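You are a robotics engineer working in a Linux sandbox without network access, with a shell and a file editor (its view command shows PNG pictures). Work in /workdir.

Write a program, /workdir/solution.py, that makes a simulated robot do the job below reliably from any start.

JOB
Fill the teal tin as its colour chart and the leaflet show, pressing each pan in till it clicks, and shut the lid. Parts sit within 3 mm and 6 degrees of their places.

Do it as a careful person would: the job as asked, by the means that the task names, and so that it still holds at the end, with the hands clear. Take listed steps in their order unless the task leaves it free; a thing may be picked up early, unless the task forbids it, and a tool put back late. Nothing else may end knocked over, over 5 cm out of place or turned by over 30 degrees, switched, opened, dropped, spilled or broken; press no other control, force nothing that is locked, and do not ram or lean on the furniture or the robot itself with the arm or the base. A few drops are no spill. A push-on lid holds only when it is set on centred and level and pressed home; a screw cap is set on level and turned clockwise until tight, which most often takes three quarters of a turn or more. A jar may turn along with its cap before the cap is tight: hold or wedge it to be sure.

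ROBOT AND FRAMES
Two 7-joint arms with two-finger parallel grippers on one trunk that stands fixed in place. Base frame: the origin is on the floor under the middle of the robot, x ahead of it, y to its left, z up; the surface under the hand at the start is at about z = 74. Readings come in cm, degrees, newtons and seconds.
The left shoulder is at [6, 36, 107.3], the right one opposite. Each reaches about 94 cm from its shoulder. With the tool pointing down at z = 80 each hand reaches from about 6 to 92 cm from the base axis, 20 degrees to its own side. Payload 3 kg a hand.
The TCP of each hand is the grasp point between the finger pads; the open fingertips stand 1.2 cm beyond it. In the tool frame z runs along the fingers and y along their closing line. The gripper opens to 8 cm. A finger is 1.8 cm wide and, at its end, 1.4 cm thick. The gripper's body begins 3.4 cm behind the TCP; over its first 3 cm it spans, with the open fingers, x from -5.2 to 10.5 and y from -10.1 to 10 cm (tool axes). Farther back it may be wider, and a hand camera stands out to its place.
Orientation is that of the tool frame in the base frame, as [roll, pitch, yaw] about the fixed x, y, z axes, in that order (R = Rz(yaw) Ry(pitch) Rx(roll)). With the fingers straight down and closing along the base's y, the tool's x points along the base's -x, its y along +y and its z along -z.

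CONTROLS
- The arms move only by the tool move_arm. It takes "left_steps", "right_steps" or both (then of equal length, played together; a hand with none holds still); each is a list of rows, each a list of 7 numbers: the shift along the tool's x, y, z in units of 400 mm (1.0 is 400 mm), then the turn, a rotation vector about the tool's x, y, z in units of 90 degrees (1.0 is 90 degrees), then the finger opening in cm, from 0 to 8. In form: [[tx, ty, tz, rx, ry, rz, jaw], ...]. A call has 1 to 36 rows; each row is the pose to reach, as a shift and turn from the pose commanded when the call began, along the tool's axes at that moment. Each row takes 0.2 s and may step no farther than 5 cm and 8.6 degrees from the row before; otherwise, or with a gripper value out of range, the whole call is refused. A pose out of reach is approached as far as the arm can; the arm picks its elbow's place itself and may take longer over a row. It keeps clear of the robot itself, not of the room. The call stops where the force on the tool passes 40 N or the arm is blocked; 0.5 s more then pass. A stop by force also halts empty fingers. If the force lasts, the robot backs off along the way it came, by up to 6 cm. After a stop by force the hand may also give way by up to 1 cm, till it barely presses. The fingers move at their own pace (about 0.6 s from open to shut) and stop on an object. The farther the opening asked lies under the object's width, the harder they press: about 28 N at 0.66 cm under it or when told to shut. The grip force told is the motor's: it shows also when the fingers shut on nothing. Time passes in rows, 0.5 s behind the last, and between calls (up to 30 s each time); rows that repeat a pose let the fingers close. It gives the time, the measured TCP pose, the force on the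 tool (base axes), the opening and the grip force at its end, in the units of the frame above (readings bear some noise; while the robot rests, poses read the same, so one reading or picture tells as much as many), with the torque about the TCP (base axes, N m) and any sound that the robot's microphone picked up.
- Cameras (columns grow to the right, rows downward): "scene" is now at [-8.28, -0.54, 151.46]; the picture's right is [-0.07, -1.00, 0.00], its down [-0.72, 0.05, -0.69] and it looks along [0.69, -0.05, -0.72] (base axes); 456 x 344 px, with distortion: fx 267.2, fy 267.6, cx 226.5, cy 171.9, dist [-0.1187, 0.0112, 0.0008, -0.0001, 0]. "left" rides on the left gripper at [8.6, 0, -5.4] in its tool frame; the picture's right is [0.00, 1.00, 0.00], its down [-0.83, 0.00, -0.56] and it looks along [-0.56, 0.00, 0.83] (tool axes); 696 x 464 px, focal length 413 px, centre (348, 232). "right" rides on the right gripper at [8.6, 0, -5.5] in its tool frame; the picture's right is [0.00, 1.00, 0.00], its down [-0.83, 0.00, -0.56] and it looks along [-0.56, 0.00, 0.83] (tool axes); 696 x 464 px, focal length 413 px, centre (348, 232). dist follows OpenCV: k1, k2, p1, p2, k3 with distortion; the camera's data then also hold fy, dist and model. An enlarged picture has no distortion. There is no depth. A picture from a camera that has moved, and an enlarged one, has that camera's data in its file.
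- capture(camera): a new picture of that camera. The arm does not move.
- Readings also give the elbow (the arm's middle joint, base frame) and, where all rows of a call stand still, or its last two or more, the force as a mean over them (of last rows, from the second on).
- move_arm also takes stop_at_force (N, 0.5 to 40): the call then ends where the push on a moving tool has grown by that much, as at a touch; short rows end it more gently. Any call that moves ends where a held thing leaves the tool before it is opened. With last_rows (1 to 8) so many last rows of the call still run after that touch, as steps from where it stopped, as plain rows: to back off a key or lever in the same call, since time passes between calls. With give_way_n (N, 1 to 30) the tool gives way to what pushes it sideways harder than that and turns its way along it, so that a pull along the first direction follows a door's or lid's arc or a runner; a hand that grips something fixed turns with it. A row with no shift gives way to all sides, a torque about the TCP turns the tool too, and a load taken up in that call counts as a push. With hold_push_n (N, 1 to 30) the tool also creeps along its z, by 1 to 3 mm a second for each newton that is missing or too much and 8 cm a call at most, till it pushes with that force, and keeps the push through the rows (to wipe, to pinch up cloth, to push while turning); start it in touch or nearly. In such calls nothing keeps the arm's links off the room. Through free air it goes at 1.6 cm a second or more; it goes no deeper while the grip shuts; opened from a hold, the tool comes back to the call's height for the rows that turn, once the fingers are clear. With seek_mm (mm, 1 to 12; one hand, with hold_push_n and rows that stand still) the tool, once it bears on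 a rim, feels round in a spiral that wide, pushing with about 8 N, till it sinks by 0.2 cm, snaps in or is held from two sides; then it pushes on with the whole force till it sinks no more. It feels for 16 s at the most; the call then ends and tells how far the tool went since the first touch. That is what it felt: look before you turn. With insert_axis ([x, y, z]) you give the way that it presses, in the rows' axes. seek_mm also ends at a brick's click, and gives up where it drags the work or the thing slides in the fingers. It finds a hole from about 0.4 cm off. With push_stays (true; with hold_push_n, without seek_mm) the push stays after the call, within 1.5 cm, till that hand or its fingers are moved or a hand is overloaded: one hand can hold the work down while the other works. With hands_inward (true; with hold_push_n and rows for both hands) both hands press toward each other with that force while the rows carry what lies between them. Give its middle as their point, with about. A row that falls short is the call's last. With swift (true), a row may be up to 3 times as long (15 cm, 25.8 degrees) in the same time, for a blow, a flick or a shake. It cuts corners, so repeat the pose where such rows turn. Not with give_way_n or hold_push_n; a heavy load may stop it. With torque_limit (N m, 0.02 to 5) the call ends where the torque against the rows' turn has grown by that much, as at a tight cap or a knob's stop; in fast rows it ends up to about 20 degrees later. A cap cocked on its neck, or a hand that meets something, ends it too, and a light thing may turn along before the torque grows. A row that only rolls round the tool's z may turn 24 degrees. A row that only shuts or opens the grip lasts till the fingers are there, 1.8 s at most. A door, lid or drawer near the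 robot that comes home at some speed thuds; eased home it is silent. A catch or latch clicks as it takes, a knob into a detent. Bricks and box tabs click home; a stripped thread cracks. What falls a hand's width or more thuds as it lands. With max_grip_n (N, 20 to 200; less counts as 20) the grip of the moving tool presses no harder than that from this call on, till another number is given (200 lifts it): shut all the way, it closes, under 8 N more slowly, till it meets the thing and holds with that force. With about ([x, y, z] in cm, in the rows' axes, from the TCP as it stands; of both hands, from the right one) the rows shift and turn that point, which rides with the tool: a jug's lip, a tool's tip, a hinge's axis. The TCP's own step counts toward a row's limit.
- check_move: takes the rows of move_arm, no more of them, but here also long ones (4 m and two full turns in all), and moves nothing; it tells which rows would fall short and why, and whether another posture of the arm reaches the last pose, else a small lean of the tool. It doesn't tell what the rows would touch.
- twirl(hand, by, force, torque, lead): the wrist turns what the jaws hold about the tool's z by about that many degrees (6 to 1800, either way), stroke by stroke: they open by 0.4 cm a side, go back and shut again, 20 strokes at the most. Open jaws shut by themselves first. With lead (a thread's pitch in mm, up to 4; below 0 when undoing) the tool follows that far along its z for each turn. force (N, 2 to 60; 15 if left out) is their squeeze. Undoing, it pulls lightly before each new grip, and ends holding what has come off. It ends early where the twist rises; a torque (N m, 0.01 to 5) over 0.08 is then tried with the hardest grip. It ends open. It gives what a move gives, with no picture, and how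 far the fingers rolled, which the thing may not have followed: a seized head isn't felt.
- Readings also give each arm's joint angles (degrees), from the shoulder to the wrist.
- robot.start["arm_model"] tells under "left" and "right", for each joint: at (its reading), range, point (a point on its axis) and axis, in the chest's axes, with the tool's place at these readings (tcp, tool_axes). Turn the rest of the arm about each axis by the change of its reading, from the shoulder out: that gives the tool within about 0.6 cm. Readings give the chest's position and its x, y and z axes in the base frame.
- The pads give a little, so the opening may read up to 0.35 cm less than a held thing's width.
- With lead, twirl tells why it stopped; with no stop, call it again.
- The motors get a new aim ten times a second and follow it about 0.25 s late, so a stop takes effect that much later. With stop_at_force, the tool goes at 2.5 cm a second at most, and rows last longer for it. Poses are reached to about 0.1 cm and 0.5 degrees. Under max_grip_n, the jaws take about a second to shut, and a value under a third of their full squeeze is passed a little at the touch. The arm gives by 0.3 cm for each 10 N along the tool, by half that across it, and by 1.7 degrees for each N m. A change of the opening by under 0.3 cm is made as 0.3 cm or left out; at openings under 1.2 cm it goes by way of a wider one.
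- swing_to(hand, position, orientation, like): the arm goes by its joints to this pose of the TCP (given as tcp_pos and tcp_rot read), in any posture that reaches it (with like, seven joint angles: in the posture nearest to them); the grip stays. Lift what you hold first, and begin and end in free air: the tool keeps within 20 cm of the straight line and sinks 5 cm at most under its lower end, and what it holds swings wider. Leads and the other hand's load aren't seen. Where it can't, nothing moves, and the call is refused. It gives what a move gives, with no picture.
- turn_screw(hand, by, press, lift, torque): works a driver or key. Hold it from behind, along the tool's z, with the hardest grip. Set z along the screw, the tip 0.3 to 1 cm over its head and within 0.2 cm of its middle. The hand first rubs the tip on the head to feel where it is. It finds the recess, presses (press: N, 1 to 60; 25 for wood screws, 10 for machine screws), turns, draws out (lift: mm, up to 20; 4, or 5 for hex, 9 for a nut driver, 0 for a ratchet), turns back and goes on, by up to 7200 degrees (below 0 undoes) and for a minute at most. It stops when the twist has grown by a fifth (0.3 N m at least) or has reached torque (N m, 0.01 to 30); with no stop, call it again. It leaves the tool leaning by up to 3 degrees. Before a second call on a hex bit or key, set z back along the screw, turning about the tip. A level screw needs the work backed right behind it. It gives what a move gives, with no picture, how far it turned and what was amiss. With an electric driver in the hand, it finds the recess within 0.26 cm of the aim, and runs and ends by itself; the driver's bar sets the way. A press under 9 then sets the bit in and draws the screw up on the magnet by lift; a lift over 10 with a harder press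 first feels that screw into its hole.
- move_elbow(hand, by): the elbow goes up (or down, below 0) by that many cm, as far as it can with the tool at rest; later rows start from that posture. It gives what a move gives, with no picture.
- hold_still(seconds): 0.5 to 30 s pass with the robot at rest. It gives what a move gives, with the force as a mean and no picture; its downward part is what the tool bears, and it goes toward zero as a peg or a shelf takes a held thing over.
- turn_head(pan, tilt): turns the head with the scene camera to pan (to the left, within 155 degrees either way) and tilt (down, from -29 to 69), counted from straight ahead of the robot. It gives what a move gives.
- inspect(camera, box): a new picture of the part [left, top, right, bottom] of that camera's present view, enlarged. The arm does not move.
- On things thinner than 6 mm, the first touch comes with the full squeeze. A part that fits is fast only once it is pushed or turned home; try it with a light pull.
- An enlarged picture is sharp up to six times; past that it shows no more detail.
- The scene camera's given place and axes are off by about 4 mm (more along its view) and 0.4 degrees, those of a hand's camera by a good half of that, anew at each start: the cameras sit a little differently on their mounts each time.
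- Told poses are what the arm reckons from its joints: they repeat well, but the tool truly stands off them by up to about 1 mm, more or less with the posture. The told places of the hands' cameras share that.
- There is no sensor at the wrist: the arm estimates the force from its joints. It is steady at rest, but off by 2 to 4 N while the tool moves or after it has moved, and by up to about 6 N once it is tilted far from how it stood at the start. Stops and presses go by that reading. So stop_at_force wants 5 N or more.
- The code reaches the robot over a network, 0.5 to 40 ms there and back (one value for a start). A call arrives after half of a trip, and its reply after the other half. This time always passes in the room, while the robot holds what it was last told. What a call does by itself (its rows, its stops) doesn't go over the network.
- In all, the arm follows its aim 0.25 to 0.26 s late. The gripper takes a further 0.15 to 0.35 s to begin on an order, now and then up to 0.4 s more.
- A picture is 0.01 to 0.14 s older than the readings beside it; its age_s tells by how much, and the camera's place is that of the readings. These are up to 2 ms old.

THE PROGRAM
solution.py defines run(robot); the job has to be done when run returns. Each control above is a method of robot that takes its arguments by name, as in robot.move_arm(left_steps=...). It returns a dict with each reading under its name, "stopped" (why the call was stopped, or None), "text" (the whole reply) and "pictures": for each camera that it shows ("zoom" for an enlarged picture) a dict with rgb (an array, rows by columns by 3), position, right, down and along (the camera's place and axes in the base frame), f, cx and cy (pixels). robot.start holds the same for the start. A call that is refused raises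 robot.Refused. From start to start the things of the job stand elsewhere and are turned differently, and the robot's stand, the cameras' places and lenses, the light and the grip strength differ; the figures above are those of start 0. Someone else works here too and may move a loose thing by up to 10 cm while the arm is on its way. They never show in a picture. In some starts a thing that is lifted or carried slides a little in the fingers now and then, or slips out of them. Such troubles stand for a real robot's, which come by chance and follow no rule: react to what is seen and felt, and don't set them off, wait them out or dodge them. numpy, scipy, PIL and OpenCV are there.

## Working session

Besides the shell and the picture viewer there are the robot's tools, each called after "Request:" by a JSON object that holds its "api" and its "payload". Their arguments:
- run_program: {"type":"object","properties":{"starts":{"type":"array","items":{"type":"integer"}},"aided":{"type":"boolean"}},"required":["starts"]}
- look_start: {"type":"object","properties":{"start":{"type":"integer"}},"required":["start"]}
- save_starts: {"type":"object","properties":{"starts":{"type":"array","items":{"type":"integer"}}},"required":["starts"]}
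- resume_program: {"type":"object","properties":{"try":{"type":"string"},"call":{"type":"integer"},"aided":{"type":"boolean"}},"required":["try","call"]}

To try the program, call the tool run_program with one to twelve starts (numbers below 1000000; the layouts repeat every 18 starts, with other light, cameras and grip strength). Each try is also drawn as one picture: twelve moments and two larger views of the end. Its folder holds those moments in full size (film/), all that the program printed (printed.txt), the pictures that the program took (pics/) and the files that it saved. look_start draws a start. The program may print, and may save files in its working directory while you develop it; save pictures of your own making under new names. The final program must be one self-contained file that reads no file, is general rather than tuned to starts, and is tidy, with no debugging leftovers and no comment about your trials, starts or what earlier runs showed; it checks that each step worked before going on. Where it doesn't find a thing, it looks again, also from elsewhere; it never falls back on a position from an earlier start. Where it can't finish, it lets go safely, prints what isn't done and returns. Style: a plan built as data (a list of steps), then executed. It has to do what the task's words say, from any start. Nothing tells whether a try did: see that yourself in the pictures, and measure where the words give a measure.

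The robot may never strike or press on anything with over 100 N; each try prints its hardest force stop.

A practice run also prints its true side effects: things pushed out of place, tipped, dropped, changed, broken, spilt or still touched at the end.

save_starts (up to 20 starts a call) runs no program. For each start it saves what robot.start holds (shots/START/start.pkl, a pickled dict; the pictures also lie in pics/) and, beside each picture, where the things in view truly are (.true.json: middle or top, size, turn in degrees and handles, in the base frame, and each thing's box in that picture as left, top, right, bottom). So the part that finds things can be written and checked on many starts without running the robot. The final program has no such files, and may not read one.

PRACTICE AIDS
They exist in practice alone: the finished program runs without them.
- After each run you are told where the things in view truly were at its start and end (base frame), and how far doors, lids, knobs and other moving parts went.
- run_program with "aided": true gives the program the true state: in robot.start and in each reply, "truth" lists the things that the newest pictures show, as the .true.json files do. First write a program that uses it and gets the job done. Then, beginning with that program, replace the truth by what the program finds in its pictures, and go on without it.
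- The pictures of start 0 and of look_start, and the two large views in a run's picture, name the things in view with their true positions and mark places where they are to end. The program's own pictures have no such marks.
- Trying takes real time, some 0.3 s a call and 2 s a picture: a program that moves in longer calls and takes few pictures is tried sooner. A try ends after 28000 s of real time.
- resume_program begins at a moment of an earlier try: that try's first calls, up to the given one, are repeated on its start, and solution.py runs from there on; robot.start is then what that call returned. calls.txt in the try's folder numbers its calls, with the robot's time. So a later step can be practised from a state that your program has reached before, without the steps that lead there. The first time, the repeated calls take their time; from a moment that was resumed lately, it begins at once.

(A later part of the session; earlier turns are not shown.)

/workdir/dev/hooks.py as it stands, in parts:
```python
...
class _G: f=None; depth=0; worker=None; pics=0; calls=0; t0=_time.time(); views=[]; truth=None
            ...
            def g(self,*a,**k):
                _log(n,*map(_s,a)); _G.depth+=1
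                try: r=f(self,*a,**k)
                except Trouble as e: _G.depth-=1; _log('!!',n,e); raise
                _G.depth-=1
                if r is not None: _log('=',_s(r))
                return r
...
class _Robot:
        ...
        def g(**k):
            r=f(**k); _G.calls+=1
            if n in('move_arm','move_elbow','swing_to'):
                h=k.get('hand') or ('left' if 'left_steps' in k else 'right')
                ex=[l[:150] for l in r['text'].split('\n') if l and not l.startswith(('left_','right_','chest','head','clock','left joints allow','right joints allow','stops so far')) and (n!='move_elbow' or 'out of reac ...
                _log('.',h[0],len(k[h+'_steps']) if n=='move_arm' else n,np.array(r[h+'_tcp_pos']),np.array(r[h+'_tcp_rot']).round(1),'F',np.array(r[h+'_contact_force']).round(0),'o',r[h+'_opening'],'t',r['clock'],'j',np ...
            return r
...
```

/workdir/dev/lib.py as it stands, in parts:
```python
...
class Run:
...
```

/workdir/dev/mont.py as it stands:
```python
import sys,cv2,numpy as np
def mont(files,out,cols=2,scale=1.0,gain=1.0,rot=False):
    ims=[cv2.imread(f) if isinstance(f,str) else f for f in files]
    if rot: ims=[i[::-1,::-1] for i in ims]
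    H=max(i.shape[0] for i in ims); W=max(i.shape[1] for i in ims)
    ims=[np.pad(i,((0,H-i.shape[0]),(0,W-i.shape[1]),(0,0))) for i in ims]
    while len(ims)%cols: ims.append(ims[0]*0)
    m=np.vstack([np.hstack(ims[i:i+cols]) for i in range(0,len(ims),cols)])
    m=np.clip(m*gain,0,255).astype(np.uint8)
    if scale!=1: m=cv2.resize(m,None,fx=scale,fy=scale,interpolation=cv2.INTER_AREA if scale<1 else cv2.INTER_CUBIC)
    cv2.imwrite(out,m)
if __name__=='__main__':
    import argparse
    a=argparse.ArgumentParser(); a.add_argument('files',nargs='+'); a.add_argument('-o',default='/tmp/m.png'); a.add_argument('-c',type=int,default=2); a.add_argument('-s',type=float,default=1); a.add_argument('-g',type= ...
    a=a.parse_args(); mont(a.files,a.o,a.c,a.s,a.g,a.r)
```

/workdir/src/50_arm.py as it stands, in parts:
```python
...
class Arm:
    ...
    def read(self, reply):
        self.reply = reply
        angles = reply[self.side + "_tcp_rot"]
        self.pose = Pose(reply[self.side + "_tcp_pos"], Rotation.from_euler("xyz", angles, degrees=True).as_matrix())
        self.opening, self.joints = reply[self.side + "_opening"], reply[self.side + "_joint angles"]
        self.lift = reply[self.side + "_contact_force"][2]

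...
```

```bash
cd /workdir && sed 's/  */ /g' runs/026_start2/log.txt | grep -E " c(57[3-9]|5[89][0-9]|60[0-4]|29[6-9]|30[0-9]|63[5-9]|64[0-9]) " | grep -E "check p|take|examine|!!|put_down|sweep|weigh" | sed 's/\[0\.[^]]*\] / /; s/Fit//' | cut -c1-140; sed 's/  */ /g' runs/026_start75/log.txt | grep -E " c2(4[5-9]|5[0-9]|6[0-5]) " | grep -E "check p|take|examine|!!|put_down|sweep|weigh" | sed 's/\[0\.[^]]*\] / /; s/Fit//' | cut -c1-140
```

```text
 214 c298 check p298 (([79.19 18.8 75.51] y16.2 t6.7) s0.61 n202) d [ 0.21 -0.03 -0.02] 6.7
 214 c298 check p298 (([79.31 18.44 75.03] y16.0 t0.0) s0.60 n109) d [ 0.33 -0.39 -0.5 ] 0.3
 214 c298 !! take the pan is not where it was
 214 c298 !! fill the pan is not where it was
 217 c303 check p303 (([79.02 19.62 75.49] y16.1 t0.0) s0.99 n202) d [-0.04 0. 0.08] 0.1
 218 c304 check p304 (([76.61 3.58 75.54] y-85.4 t0.0) s0.99 n202) d [-0.03 0.05 0.08] 0.1
 218 c305 check p305 (([68.42 16.62 75.47] y-85.5 t0.0) s0.98 n167) d [-0. -0. 0.] 0.0
 220 c307 check p307 (([80.47 14.65 75.52] y81.9 t0.0) s0.98 n202) d [-0.03 0.01 0.04] 0.0
 221 c309 take pan([79.02 19.62 75.49] y16.1 t0.0) G(left ([ 0. -0. 0.8] y90.0 t0.0) 3.5)
 437 c573 sweep pan([84.35 -1.4 75.2 ] y95.3 t28.7) right ([83.26 2.16 76.37] y5.0 t40.0) [ 0.35 -3.98 0. ]
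 439 c577 check p577 (([84.21 -1.03 75.26] y92.8 t33.7) s0.66 n149) d [-0.14 0.37 0.06] 5.5
 439 c577 check p577 (([84.22 -1.06 75.29] y92.8 t34.5) s0.73 n90) d [-0.13 0.35 0.09] 6.2
 440 c577 sweep pan([84.22 -1.06 75.29] y92.8 t34.5) left ([83.23 2.55 76.37] y3.4 t40.0) [ 0.24 -3.99 0. ]
 447 c585 check p585 (([84.27 -1.09 75.2 ] y93.7 t22.7) s0.84 n196) d [ 0.05 -0.03 -0.09] 11.8
 447 c585 take pan([84.27 -1.09 75.2 ] y93.7 t22.7) G(right ([0.27 0.66 1.54] y94.2 t24.9) 3.7)
 452 c592 check p592 (([84.2 -1.08 75.06] y93.5 t18.8) s0.93 n181) d [-0.06 0.01 -0.14] 3.9
 455 c597 weigh_up p597 (([84.38 -1.07 77.53] y94.2 t13.9) s0.83 n125) d [ 0.08 0.05 -0. ] 5.2
 455 c597 weigh_up p597 (([84.36 -1.05 77.56] y94.1 t16.6) s0.88 n125) d  7.8
 455 c597 put_down front row, pan 5
 456 c599 weigh_up p599 (([73.01 -3.81 77.5 ] y84.9 t0.3) s0.88 n125) d [-0.02 0. 0.01] 0.1
 459 c603 check p603 (([72.94 -3.76 74.81] y85.0 t0.0) s0.99 n181) d [-0.1 0.05 0. ] 0.1
 459 c603 take pan([72.94 -3.76 74.81] y85.0 t0.0) G(right ([0. 0. 1.2] y90.0 t0.0) 2.9)
 481 c637 check p637 (([82.92 8.08 75.49] y-27.9 t0.0) s0.47 n189) d [-0.25 0.16 -0.05] 0.7
 481 c637 check p637 (([82.88 8.2 75.59] y-28.5 t1.9) s0.44 n117) d [-0.29 0.27 0.04] 1.9
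 481 c637 !! take the pan is not where it was
 481 c637 !! fill the pan is not where it was
 484 c642 check p642 (([83.35 8.87 75.58] y-27.9 t0.0) s0.99 n202) d [-0.1 0.05 0.18] 0.1
 486 c645 take pan([83.35 8.87 75.58] y-27.9 t0.0) G(left ([-0.17 0. 0.78] y180.0 t12.0) 4.7)
 488 c647 check p647 (([83.31 8.91 75.52] y-27.8 t0.0) s0.99 n189) d [-0.04 0.04 -0.06] 0.0
 167 c245 take pan([ 51.93 -32.9 75.4 ] y7.8 t0.0) G(right ([ 0.27 -1.04 1.52] y83.3 t35.3) 3.7)
 172 c251 check p251 (([ 52.13 -32.92 75.38] y6.6 t0.0) s0.04 n177) d [ 0.2 -0.03 -0.02] 1.2
 172 c251 check p251 (([ 52.08 -32.92 75.41] y7.4 t5.5) s0.05 n118) d [ 0.15 -0.03 0.01] 5.5
 172 c251 !! take the pan is not where it was
 172 c251 !! fill the pan is not where it was
 176 c257 check p257 (([ 52.74 -40.63 75.37] y6.8 t0.0) s0.99 n202) d [-0.03 0.02 0.07] 0.0
 178 c260 take pan([ 52.74 -40.63 75.37] y6.8 t0.0) G(right ([0. 0. 1.2] y-90.0 t0.0) 3.5)
 181 c263 check p263 (([ 52.74 -40.65 75.43] y6.9 t0.0) s0.99 n181) d [-0.01 -0.02 0.05] 0.1
```

```bash
cd /workdir && sed 's/  */ /g' runs/026_start2/log.txt | grep -E " c(18[7-9]|19[0-4]) " | sed 's/ j \[.*//; s/Fit//' | cut -c1-140; sed 's/  */ /g' runs/026_start2/log.txt | sed -n '/STEP bring the tin/,/STEP set in/p' | sed 's/ j \[.*//; s/Fit//' | cut -c1-140 | tail -22; python - <<'E'
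exec(open('/workdir/dev/lib.py').read())
for run in ('026_start2','026_start74'):
  r=Run(run); last=None
  for k,o in r.g['states'].items():
    if o['boards']:
        s=str([x[0][:2].round(1) for x in o['boards']])
        if s!=last: print(run,o['calls'],k,s)
        last=s
E
```

```text
 135 c187 . l 17 [ 68.45 24.2 107.14] [166.6 -8.6 78.8] F [-0. -1. 2.] o 0.0 t 244.6
 136 c188 . l 17 [85.56 15.53 83.69] [-180. -24.9 20.8] F [1. 0. 2.] o 0.0 t 248.6
 137 c189 . l 2 [85.61 15.48 79.77] [-180. -24.9 20.8] F [2. 0. 1.] o 0.0 t 249.6
 137 c189 check left pan([84.52 19.78 75.37] y62.1 t22.1)[1. 0.54 0.73]
 137 c190 check p190 (([84.45 19.87 75.45] y62.4 t21.6) s0.95 n202) d [-0.07 0.1 0.08] 0.8
 137 c190 = True
 138 c191 . l 3 [85.6 15.49 79.75] [-180. -24.9 20.8] F [2. 0. 1.] o 0.0 t 250.8
 138 c192 . l 14 [85.63 15.55 76.35] [-180. -24.9 20.8] F [ 2. -1. 1.] o 0.0 t 254.1
 140 c193 . l 16 [84.2 19.2 76.45] [-179.9 -25. 20.8] F [ 2. -3. 5.] o 0.0 t 257.9
 140 c194 . l 6 [84.36 18.82 79.85] [-180. -24.9 20.8] F [ 2. -0. 1.] o 0.0 t 259.6
 140 c194 find_all
 140 c194 scan [84.45 19.87 74.99] 0
 35 c50 #### STEP bring the tin within reach
 35 c50 bring_tin_near
 42 c51 . r 17 [ 74.12 -20.62 99.54] [175.3 1.2 -77.7] F [ 1. -2. 2.] o 1.28 t 47.6
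 43 c52 . r move_elbow [ 74.14 -20.58 99.56] [175.2 1.5 -77.4] F [ 0. -1. 2.] o 1.28 t 48.9
 44 c53 . r 16 [75.39 -9.45 79.49] [179.7 0.1 -17.6] F [ 1. -0. 1.] o 1.28 t 52.8
 45 c54 watch_tin p54 (([ 78.86 -17.74 74.75] y162.4 t0.1) s1.00 n489) d [-0.11 0.07 -0.03] 0.1
 45 c55 . r 2 [75.19 -9.29 77.13] [-179.7 -0.3 -17.6] F [ 0. -0. 2.] o 1.28 t 53.8
 45 c56 . r 6 [75.25 -9.32 76.09] [-179.7 -0.3 -17.6] F [ 0. -0. 4.] o 1.28 t 55.5
 46 c57 . r 3 [75.26 -9.33 76.1 ] [-179.7 -0.3 -17.5] F [1. 0. 3.] o 0.25 t 57.0
 48 c58 . r 14 [ 65.92 -12.51 76.07] [-179.9 0. -3.7] F [ 2. -0. 3.] o 0.25 t 60.4
 48 c59 . r 3 [ 65.92 -12.51 76.08] [-179.9 0. -3.7] F [ 2. -0. 3.] o 1.26 t 61.9
 49 c60 . r 6 [ 65.94 -12.51 79.57] [-179.9 0. -3.7] F [0. 0. 0.] o 1.26 t 63.6
 49 c60 locate_tin
 50 c61 . r 17 [ 66.35 -15.98 99.27] [174. 0.3 -71.4] F [ 1. -1. 3.] o 8.0 t 67.6
 51 c62 . r 15 [ 67.04 -20.94 99.32] [ 179.6 -14.1 -166. ] F [ 1. -0. 2.] o 8.0 t 71.1
 52 c64 locate_tin p64 (([ 71.53 -19.75 74.8 ] y176.1 t0.2) s0.98 n2613) d [-0. 0. -0.] 0.1
 52 c64 = True
 52 c64 #### STEP set in the back row, pan 1
026_start2 14 find the tin [array([76.7,  9.2]), array([ 76.6, -40.8])]
026_start2 50 bring the tin within reach [array([76.4,  9.4]), array([ 76.4, -40.6])]
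026_start2 145 press in the back row, pan 2 [array([76.4,  9.4]), array([ 76.4, -40.7])]
026_start2 353 press in the back row, pan 6 [array([76.5,  9.9]), array([ 76.4, -40.7])]
026_start2 684 press in the front row, pan 6 [array([76.5, 10. ]), array([ 76.4, -40.7])]
026_start2 732 set in the round pan [array([76.5, 10. ]), array([ 76.4, -40.6])]
026_start74 14 find the tin [array([76.7,  8.7]), array([ 76.4, -41.2])]
026_start74 50 bring the tin within reach [array([76.4,  9.6]), array([ 76.2, -40.7])]
026_start74 594 press in the front row, pan 5 [array([76.3,  9.4]), array([ 76.2, -40.7])]
026_start74 683 set in the round pan [array([76.3,  9.4]), array([ 76.2, -40.6])]
```

```bash
cd /workdir; ls; wc -l src/*.py; cat build.sh; ls runs 2>/dev/null | tail
```

```text
build.sh
dev
pics
runs
shots
solution.py
src
src_bak1
src_bak2
src_bak3
src_bak4
start0
    16 src/00_head.py
   183 src/10_geometry.py
    42 src/20_hand.py
   217 src/30_views.py
   225 src/35_things.py
   110 src/40_finding.py
   162 src/42_parts.py
    66 src/44_brush_chart.py
   236 src/50_arm.py
   382 src/60_bench.py
   278 src/70_scout.py
   360 src/80_worker.py
    45 src/90_plan.py
  2322 total
cd /workdir; if [ "$1" = final ]; then cat src/*.py > solution.py; else cat src/*.py dev/hooks.py $2 > solution.py; fi; python -c "import ast;ast.parse(open('solution.py').read())"; wc -l solution.py
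024_start8
025_start4
025_start72
025_start73
025_start74
025_start75
025_start8
026_start2
026_start74
026_start75
```

```bash
cd /workdir; cat src/00_head.py src/10_geometry.py src/20_hand.py src/30_views.py
```

```text
"""Fills the paint tin as its colour chart and the leaflet show, and shuts the lid.

Lengths are in cm, angles in degrees, forces in newtons.
"""
import copy
import itertools
import math
from collections import namedtuple
from contextlib import contextmanager, suppress

import cv2
import numpy as np
from scipy.optimize import linear_sum_assignment
from scipy.spatial.transform import Rotation


# ---------------------------------------------------------------- geometry

UP = np.array([0.0, 0.0, 1.0])


def rot(axis, degrees):
    """Rotation matrix about a named axis or a vector."""
    axis = np.eye(3)["xyz".index(axis)] if isinstance(axis, str) else unit(axis)
    return cv2.Rodrigues(axis * math.radians(degrees))[0]


def rotvec(R):
    """Rotation vector in degrees."""
    return Rotation.from_matrix(R).as_rotvec(degrees=True)


def from_rotvec(w):
    return cv2.Rodrigues(np.radians(np.asarray(w, float)))[0]


def unit(v):
    v = np.asarray(v, float)
    return v / np.maximum(np.linalg.norm(v, axis=-1, keepdims=True), 1e-12)


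def wrap(degrees, period=360.0):
    return (degrees + period / 2) % period - period / 2


def dot(a, b):
    return (a * b).sum(-1)


def heading(v):
    return np.degrees(np.arctan2(v[..., 1], v[..., 0]))


def angle_between(a, b):
    return np.degrees(np.arccos(np.clip(dot(unit(a), unit(b)), -1, 1)))


def turn_onto(a, b):
    """The smallest rotation that takes direction a to direction b."""
    axis = np.cross(a, b)
    if np.linalg.norm(axis) < 1e-9:
        axis = np.cross(a, np.eye(3)[abs(a).argmin()])
    return rot(axis, angle_between(a, b))


class Pose:
    """A rigid placement, or a stack of them: position p and rotation R."""

    def __init__(self, p=(0, 0, 0), R=None):
        self.p = np.array(p, float)
        self.R = np.eye(3) if R is None else np.array(R, float)

    @staticmethod
    def stack(poses):
        return Pose(np.reshape([pose.p for pose in poses], (-1, 3)), np.reshape([pose.R for pose in poses], (-1, 3, 3)))

    def __getitem__(self, index):
        return Pose(self.p[index], self.R[index])

    def __call__(self, points):
        return np.einsum("...ij,...j->...i", self.R, points) + self.p

    def __matmul__(self, other):
        return Pose(self(other.p), self.R @ other.R)

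    def inv(self):
        return Pose(-np.einsum("...ji,...j->...i", self.R, self.p), np.swapaxes(self.R, -1, -2))

    def shifted(self, by):
        return Pose(self.p + by, self.R)

    def along(self, by):
        """Shifted along its own axes."""
        return Pose(self(by), self.R)

    def toward(self, other, share):
        w = rotvec(other.R @ self.R.T)
        return Pose(self.p + share * (other.p - self.p), from_rotvec(share * w) @ self.R)

    def gap(self, other):
        """Distance and angle to another pose."""
        return np.linalg.norm(other.p - self.p), np.linalg.norm(rotvec(other.R @ self.R.T))

    @property
    def yaw(self):
        return heading(self.R[..., 0])

    @property
    def tilt(self):
        return angle_between(self.R[..., 2], UP)


def turned(R):
    return Pose(R=R)


def level(x, y, z, yaw=0.0):
    return Pose((x, y, z), rot("z", yaw))


class Boxes:
    """A set of oriented boxes: middles, axes and half sizes."""

    def __init__(self, c=(), R=(), h=()):
        self.c = np.array(c, float).reshape(-1, 3)
        self.R = np.array(R, float).reshape(-1, 3, 3)
        self.h = np.array(h, float).reshape(-1, 3)

    @staticmethod
    def spans(*boxes):
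        """Axis-parallel boxes, each given as (x0, x1, y0, y1, z0, z1)."""
        b = np.array(boxes, float).reshape(-1, 3, 2)
        return Boxes(b.mean(2), [np.eye(3)] * len(b), abs(b[..., 1] - b[..., 0]) / 2)

    @staticmethod
    def union(sets):
        sets = [Boxes(), *sets]
        return Boxes(*(np.concatenate([getattr(b, field) for b in sets]) for field in "cRh"))

    def __add__(self, other):
        return Boxes.union([self, other])

    def __len__(self):
        return len(self.c)

    def at(self, pose):
        """These boxes at a pose, or at each pose of a stack."""
        placed = Pose(pose.p.reshape(-1, 1, 3), pose.R.reshape(-1, 1, 3, 3)) @ Pose(self.c, self.R)
        return Boxes(placed.p, placed.R, np.broadcast_to(self.h, placed.p.shape))

    def grown(self, by):
        return Boxes(self.c, self.R, self.h + by)

    def distance(self, points):
        """From each point to the nearest box; below zero inside."""
        points = np.asarray(points, float).reshape(-1, 3)
        if not len(self):
            return np.full(len(points), np.inf)
        d = abs(np.einsum("pbi,bij->pbj", points[:, None] - self.c, self.R)) - self.h
        return (np.linalg.norm(np.maximum(d, 0), axis=2) + np.minimum(d.max(2), 0)).min(1)

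    def gaps(self, other, far):
        """For each box a lower bound of its gap to the other boxes, up to `far`; below zero where they overlap."""
        spread = [np.einsum("bij,bj->bi", abs(b.R), b.h) for b in (self, other)]
        i, j = np.nonzero((abs(self.c[:, None] - other.c) - spread[0][:, None] - spread[1] < far).all(2))
        A, B = self.R[i].transpose(0, 2, 1), other.R[j].transpose(0, 2, 1)
        axes = unit(np.concatenate([A, B, np.cross(A[:, :, None], B[:, None]).reshape(-1, 9, 3) + 1e-9], 1))
        apart = (abs(dot(axes, (other.c[j] - self.c[i])[:, None]))
                 - dot(abs(axes @ self.R[i]), self.h[i, None]) - dot(abs(axes @ other.R[j]), other.h[j, None]))
        gaps = np.full(len(self), float(far))
        np.minimum.at(gaps, i, apart.max(1))
        return gaps

    def clearance(self, other, far=1.5):
        return self.gaps(other, far).min(initial=far)

    def clearances(self, poses, other, far=1.5):
        """The clearance with these boxes at each pose of a stack."""
        return self.at(poses).gaps(other, far).reshape(len(poses.p), len(self)).min(1, initial=far)

    def cast(self, starts, ends):
        """For each line, the share of its length at which it first meets a box; infinite if it never does."""
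        starts, ends = np.broadcast_arrays(np.reshape(starts, (-1, 3)), np.reshape(ends, (-1, 3)))
        start = np.einsum("pbi,bij->pbj", starts[:, None] - self.c, self.R)
        way = np.einsum("pi,bij->pbj", ends - starts, self.R)
        way = np.where(abs(way) < 1e-9, 1e-9, way)
        a, b = (-self.h - start) / way, (self.h - start) / way
        enter, leave = np.minimum(a, b).max(2), np.maximum(a, b).min(2)
        return np.where((enter < leave) & (leave > 0), enter, np.inf).min(1, initial=np.inf)

    def hide(self, eye, points):
        """Which points lie behind or in a box, as seen from the eye."""
        return self.cast(eye, points) < 1

    def top(self, points):
        """The height of the highest surface under each point."""
        return np.reshape(points, (-1, 3))[:, 2] - self.cast(points, points - UP)


# ---------------------------------------------------------------- the hand

DOWN = np.diag([-1.0, 1.0, -1.0])
TIP = 1.2
WIDE = 8.0
LENS = Pose((8.58, 0.0, -5.5), np.column_stack([(0, 1, 0), unit((-0.827, 0, -0.562)), unit((-0.562, 0, 0.827))]))
LENS_SLANT = angle_between(LENS.R[:, 2], UP)
PALM = Boxes.spans((-3.2, 3.2, -10.2, 10.2, -10.0, -3.4), (-5.3, -3.0, -1.8, 1.8, -8.5, -3.5),
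                   (3.0, 10.6, -1.4, 1.4, -10.0, -3.4), (-5.5, 5.5, -5.5, 5.5, -27.0, -10.0))
WRIST = Boxes.spans((-6.0, 6.0) * 3)
FINGERS = {side: Boxes.spans((-0.92, 0.92, 0, 1.42 * side, -0.6, TIP), (-1.05, 1.05, 0, 2.7 * side, -3.5, -0.6))
           for side in (-1, 1)}


def fingers(jaw):
    return Boxes.union([finger.at(Pose((0, side * jaw / 2, 0))) for side, finger in FINGERS.items()])


def finger_edges(jaw):
    """Edges of the finger pads that the hand's camera sees, in the tool frame."""
    edges = Edges()
    for side, (x, y), (tip_x, tip_z), (top_y, top_z) in ((-1, (0.917, 0.957), (0.869, 0.974), (0.817, -0.613)),
                                                         (1, (0.914, 0.930), (0.626, 1.179), (0.788, -0.617))):
        def at(px, py, pz):
            return px, side * (jaw / 2 + py), pz
        fine = dict(step=0.05, trim=0.0)
        edges += Edges.line(at(x, y, -0.4), at(x, y, 0.8), (0, side, 0), **fine)
        edges += Edges.line(at(tip_x, 0.25, tip_z), at(tip_x, 0.8, tip_z), (0, 0, 1), signed=0, **fine)
        edges += Edges.line(at(0.6, top_y, top_z), at(-0.6, top_y, top_z), (0, side, 0), **fine)
    return edges


def tool(yaw, pitch=0.0, roll=0.0):
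    """Fingers down with the camera looking toward `yaw`; pitch swings the fingertips that way too."""
    return rot("z", yaw) @ rot("y", -pitch) @ rot("x", roll) @ DOWN


def slant(pose):
    """How far a tool pose is from pointing straight down."""
    return 180 - pose.tilt


# ---------------------------------------------------------------- pictures and edge fitting

class View:
    """One picture with its camera; the camera's axes are right, down and along."""

    def __init__(self, picture):
        u, _, vt = np.linalg.svd(np.column_stack([picture[k] for k in ("right", "down", "along")]))
        self.camera = Pose(picture["position"], u @ vt)
        self.f = np.array([picture["f"], picture.get("fy", picture["f"])], float)
        self.centre = np.array([picture["cx"], picture["cy"]], float)
        self.dist = picture.get("dist")
        self.rgb = np.asarray(picture["rgb"])[..., :3]
        self.size = np.array(self.rgb.shape[1::-1], float)
        self.hidden = Boxes()
        self._smooth, self._grain = {}, {}

    @property
    def eye(self):
        return self.camera.p

    def behind(self, boxes):
        """The same picture, with more known to be in the way."""
        view = copy.copy(self)
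        view.hidden = self.hidden + boxes
        return view

    def box(self, point, width):
        """The part of this picture that shows `width` cm round a point."""
        half = self.size / 2 * np.clip(width * self.scale(point) / self.size[0], 1 / 6, 1)
        middle = np.clip(self.project(point), half, self.size - half)
        return [float(x) for x in (*(middle - half), *(middle + half))]

    def smooth(self, sigma):
        if sigma not in self._smooth:
            self._smooth[sigma] = cv2.GaussianBlur(self.rgb.astype(np.float32), (0, 0), sigma)
        return self._smooth[sigma]

    def project(self, points):
        q = (np.asarray(points, float) - self.eye) @ self.camera.R
        xy = q[..., :2] / np.maximum(q[..., 2:], 1e-3)
        if self.dist is not None:
            r2 = np.minimum((xy * xy).sum(-1, keepdims=True), 2.5)
            xy = xy * (1 + self.dist[0] * r2 + self.dist[1] * r2 * r2)
        return xy * self.f + self.centre

    def rays(self, pixels):
        xy = (np.asarray(pixels, float) - self.centre) / self.f
        return np.concatenate([xy, np.ones_like(xy[..., :1])], -1) @ self.camera.R.T

    def on_level(self, pixels, z):
        rays = self.rays(pixels)
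        return self.eye + rays * ((z - self.eye[2]) / np.minimum(rays[..., 2:], -1e-3))

    def scale(self, point):
        """Pixels to the cm at that point."""
        return self.f[0] / max((np.asarray(point) - self.eye) @ self.camera.R[:, 2], 1.0)

    def frames(self, points, border=3.0):
        uv = self.project(points)
        return ((uv > border) & (uv < self.size - border)).all(-1)

    def sees(self, points, border=3.0):
        points = np.asarray(points, float).reshape(-1, 3)
        return self.frames(points, border) & ~self.hidden.hide(self.eye, points)

    def pixels(self, uv, sigma=0.8):
        """Colours at picture places, given as rows by columns by 2."""
        uv = np.clip(uv - 0.5, -5, 5000).astype(np.float32)
        return cv2.remap(self.smooth(sigma), uv[..., 0], uv[..., 1], cv2.INTER_LINEAR, borderMode=cv2.BORDER_REPLICATE)

    def slopes(self, lines, across):
        """How the colour changes along lines of pixels, each the mean of five lines side by side."""
        profile = sum(self.pixels(lines + k * across) for k in (-2, -1, 0, 1, 2)) / 5
        slope = (profile[:, 2:] - profile[:, :-2]) / 2
        return slope, np.sqrt((slope * slope).mean(2))

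    def grain(self, spread):
        """The strength of the changes that plain surfaces show."""
        if spread not in self._grain:
            lines = np.stack(np.meshgrid(np.arange(0.3, self.size[0]), np.arange(8.3, self.size[1], 12)), -1)
            self._grain[spread] = float(np.median(self.slopes(lines, np.array([0, spread]))[1]))
        return self._grain[spread]

    def colours(self, points, sigma=0.8):
        return self.pixels(self.project(points).reshape(1, -1, 2), sigma)[0]


class Edges:
    """Points on a thing's edges, with the way along each edge and the way across it.

    `across` points to the side that is brighter, and `signed` (0 to 1) tells how sure that is.
    """

    round = False

    def __init__(self, points=(), along=(), across=(), signed=()):
        self.points, self.along, self.across = (np.array(a, float).reshape(-1, 3) for a in (points, along, across))
        self.signed = np.broadcast_to(np.array(signed, float), len(self.points))

    @staticmethod
    def line(a, b, across, signed=1, step=0.15, trim=0.1):
        a, b = np.array(a, float), np.array(b, float)
        length = np.linalg.norm(b - a)
        t = np.linspace(trim, length - trim, max(2, round(length / step)))[:, None]
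        return Edges(a + unit(b - a) * t, [unit(b - a)] * len(t), [across] * len(t), signed)

    @staticmethod
    def ring(corners, bright_outside, **how):
        """The sides of a level polygon whose corners run anticlockwise."""
        sides = zip(corners, np.roll(corners, -1, 0))
        way = 1 if bright_outside else -1
        return sum((Edges.line(a, b, way * unit(np.cross(b - a, UP)), **how) for a, b in sides), Edges())

    def _fields(self):
        return self.points, self.along, self.across, self.signed

    def __add__(self, other):
        return Edges(*(np.concatenate(pair) for pair in zip(self._fields(), other._fields())))

    def __getitem__(self, keep):
        return Edges(*(field[keep] for field in self._fields()))

    def __len__(self):
        return len(self.points)

    def at(self, pose):
        return Edges(pose(self.points), self.along @ pose.R.T, self.across @ pose.R.T, self.signed)

    def edges(self, pose, view):
        return self


class Trace:
    """Where one picture shows changes of colour near a thing's edges."""

    PEAKS = 3

    def __init__(self, view, edges, pose, reach):
        world = edges.at(pose)
        seen = view.sees(world.points)
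        self.view, self.edges, world = view, edges[seen], world[seen]
        self.scale = view.scale(pose.p)
        if not len(world):
            return
        uv = view.project(world.points)
        along = unit(view.project(world.points + 0.02 * world.along) - uv)
        normal = along[:, ::-1] * (1, -1)
        side = ((view.project(world.points + 0.02 * world.across) - uv) * normal).sum(1, keepdims=True)
        self.normal, self.origin = normal * np.where(side < 0, -1, 1), uv
        half = int(np.clip(reach * self.scale, 3, 70)) + 2
        steps = np.arange(-half, half + 1.0)
        line = uv[:, None] + steps[:, None] * self.normal[:, None]
        spread = round(np.clip(0.03 * self.scale, 1, 3))
        slope, strength = view.slopes(line, spread * along[:, None])
        brighter = slope @ np.array([0.25, 0.25, 0.5]) > 0
        floor = 0.1 + 2.0 * view.grain(spread)
        strength = strength * (1 - world.signed[:, None] * ~brighter)
        before, here, after = strength[:, :-2], strength[:, 1:-1], strength[:, 2:]
        peaks = np.where((here >= before) & (here > after), here, 0)
        place = steps[2:-2] + np.clip(0.5 * (before - after) / np.minimum(before - 2 * here + after, -1e-6), -0.5, 0.5)
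        best = np.argsort(-peaks, 1)[:, :self.PEAKS]
        self.offset = np.take_along_axis(place, best, 1)
        height = np.take_along_axis(peaks, best, 1)
        self.trust = np.clip(height / floor - 1, 0, 1) * np.sqrt(height / np.maximum(height[:, :1], 1e-6))

    def misfit(self, pose, width):
        """For each edge point: the pixels to the best matching change of colour, and its weight."""
        moved = ((self.view.project(pose(self.edges.points)) - self.origin) * self.normal).sum(1)
        off = self.offset - moved[:, None]
        weight = self.trust / (1 + (off / max(width * self.scale, 0.7)) ** 2) ** 2
        pick = weight.argmax(1)[:, None]
        return np.take_along_axis(off, pick, 1)[:, 0], np.take_along_axis(weight, pick, 1)[:, 0]

    def slopes(self, pose):
        """How each edge point moves across its edge with a shift (cm) and a turn (degrees) of the thing."""
        points = pose(self.edges.points)
        q = (points - self.view.eye) @ self.view.camera.R
        n = self.normal * self.view.f / q[:, 2:]
        shift = np.column_stack([n, -(n * q[:, :2]).sum(1) / q[:, 2]]) @ self.view.camera.R.T
        return np.hstack([shift, np.radians(np.cross(points - pose.p, shift))])


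Fit = namedtuple("Fit", "pose score seen spread")
FREE = (3.0, 3.0, 3.0, 30.0, 30.0, 30.0)
NEARLY_LEVEL = (0.5, 0.5, 0.2, 0.3, 0.3, 2.0)


def fit_edges(thing, pose, views, reaches, slack=FREE, tight=0.025):
    """Moves a thing till its edges lie on those of the pictures.

    thing.edges(pose, view) gives its edges in its own frame; a round thing is not turned about its z.
    `reaches` are the ever narrower search widths; `slack` tells how far it may plausibly lie off `pose`
    (shift and turn, base axes).
    The score is the share of its edges that were met within `tight`.
    """
    prior, stiffness = pose, np.diag(1 / np.array(slack) ** 2)
    traces, normal_matrix = [], stiffness
    for reach in reaches:
        traces = [t for t in (Trace(v, thing.edges(pose, v), pose, reach) for v in views) if len(t.edges)]
        if not traces:
            return Fit(pose, 0.0, 0, np.array(slack))
        for width in (0.6 * reach, 0.4 * reach, 0.25 * reach, 0.2 * reach):
            normal_matrix = stiffness.copy()
            normal_matrix[3:, 3:] += 1e4 * thing.round * np.outer(pose.R[:, 2], pose.R[:, 2])
            pull = stiffness @ np.r_[prior.p - pose.p, rotvec(prior.R @ pose.R.T)]
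            for trace in traces:
                off, weight = trace.misfit(pose, width)
                slopes = trace.slopes(pose)
                weight = weight / max(width * trace.scale, 1.0) ** 2
                normal_matrix += slopes.T @ (slopes * weight[:, None])
                pull += slopes.T @ (off * weight)
            step = np.linalg.solve(normal_matrix, pull)
            pose = Pose(pose.p + step[:3], from_rotvec(step[3:]) @ pose.R)
    met = np.concatenate([t.misfit(pose, max(2 * tight, 2.0 / t.scale))[1] for t in traces])
    return Fit(pose, float(np.minimum(1.5 * met, 1).mean()), len(met), np.sqrt(np.diag(np.linalg.inv(normal_matrix))))
```

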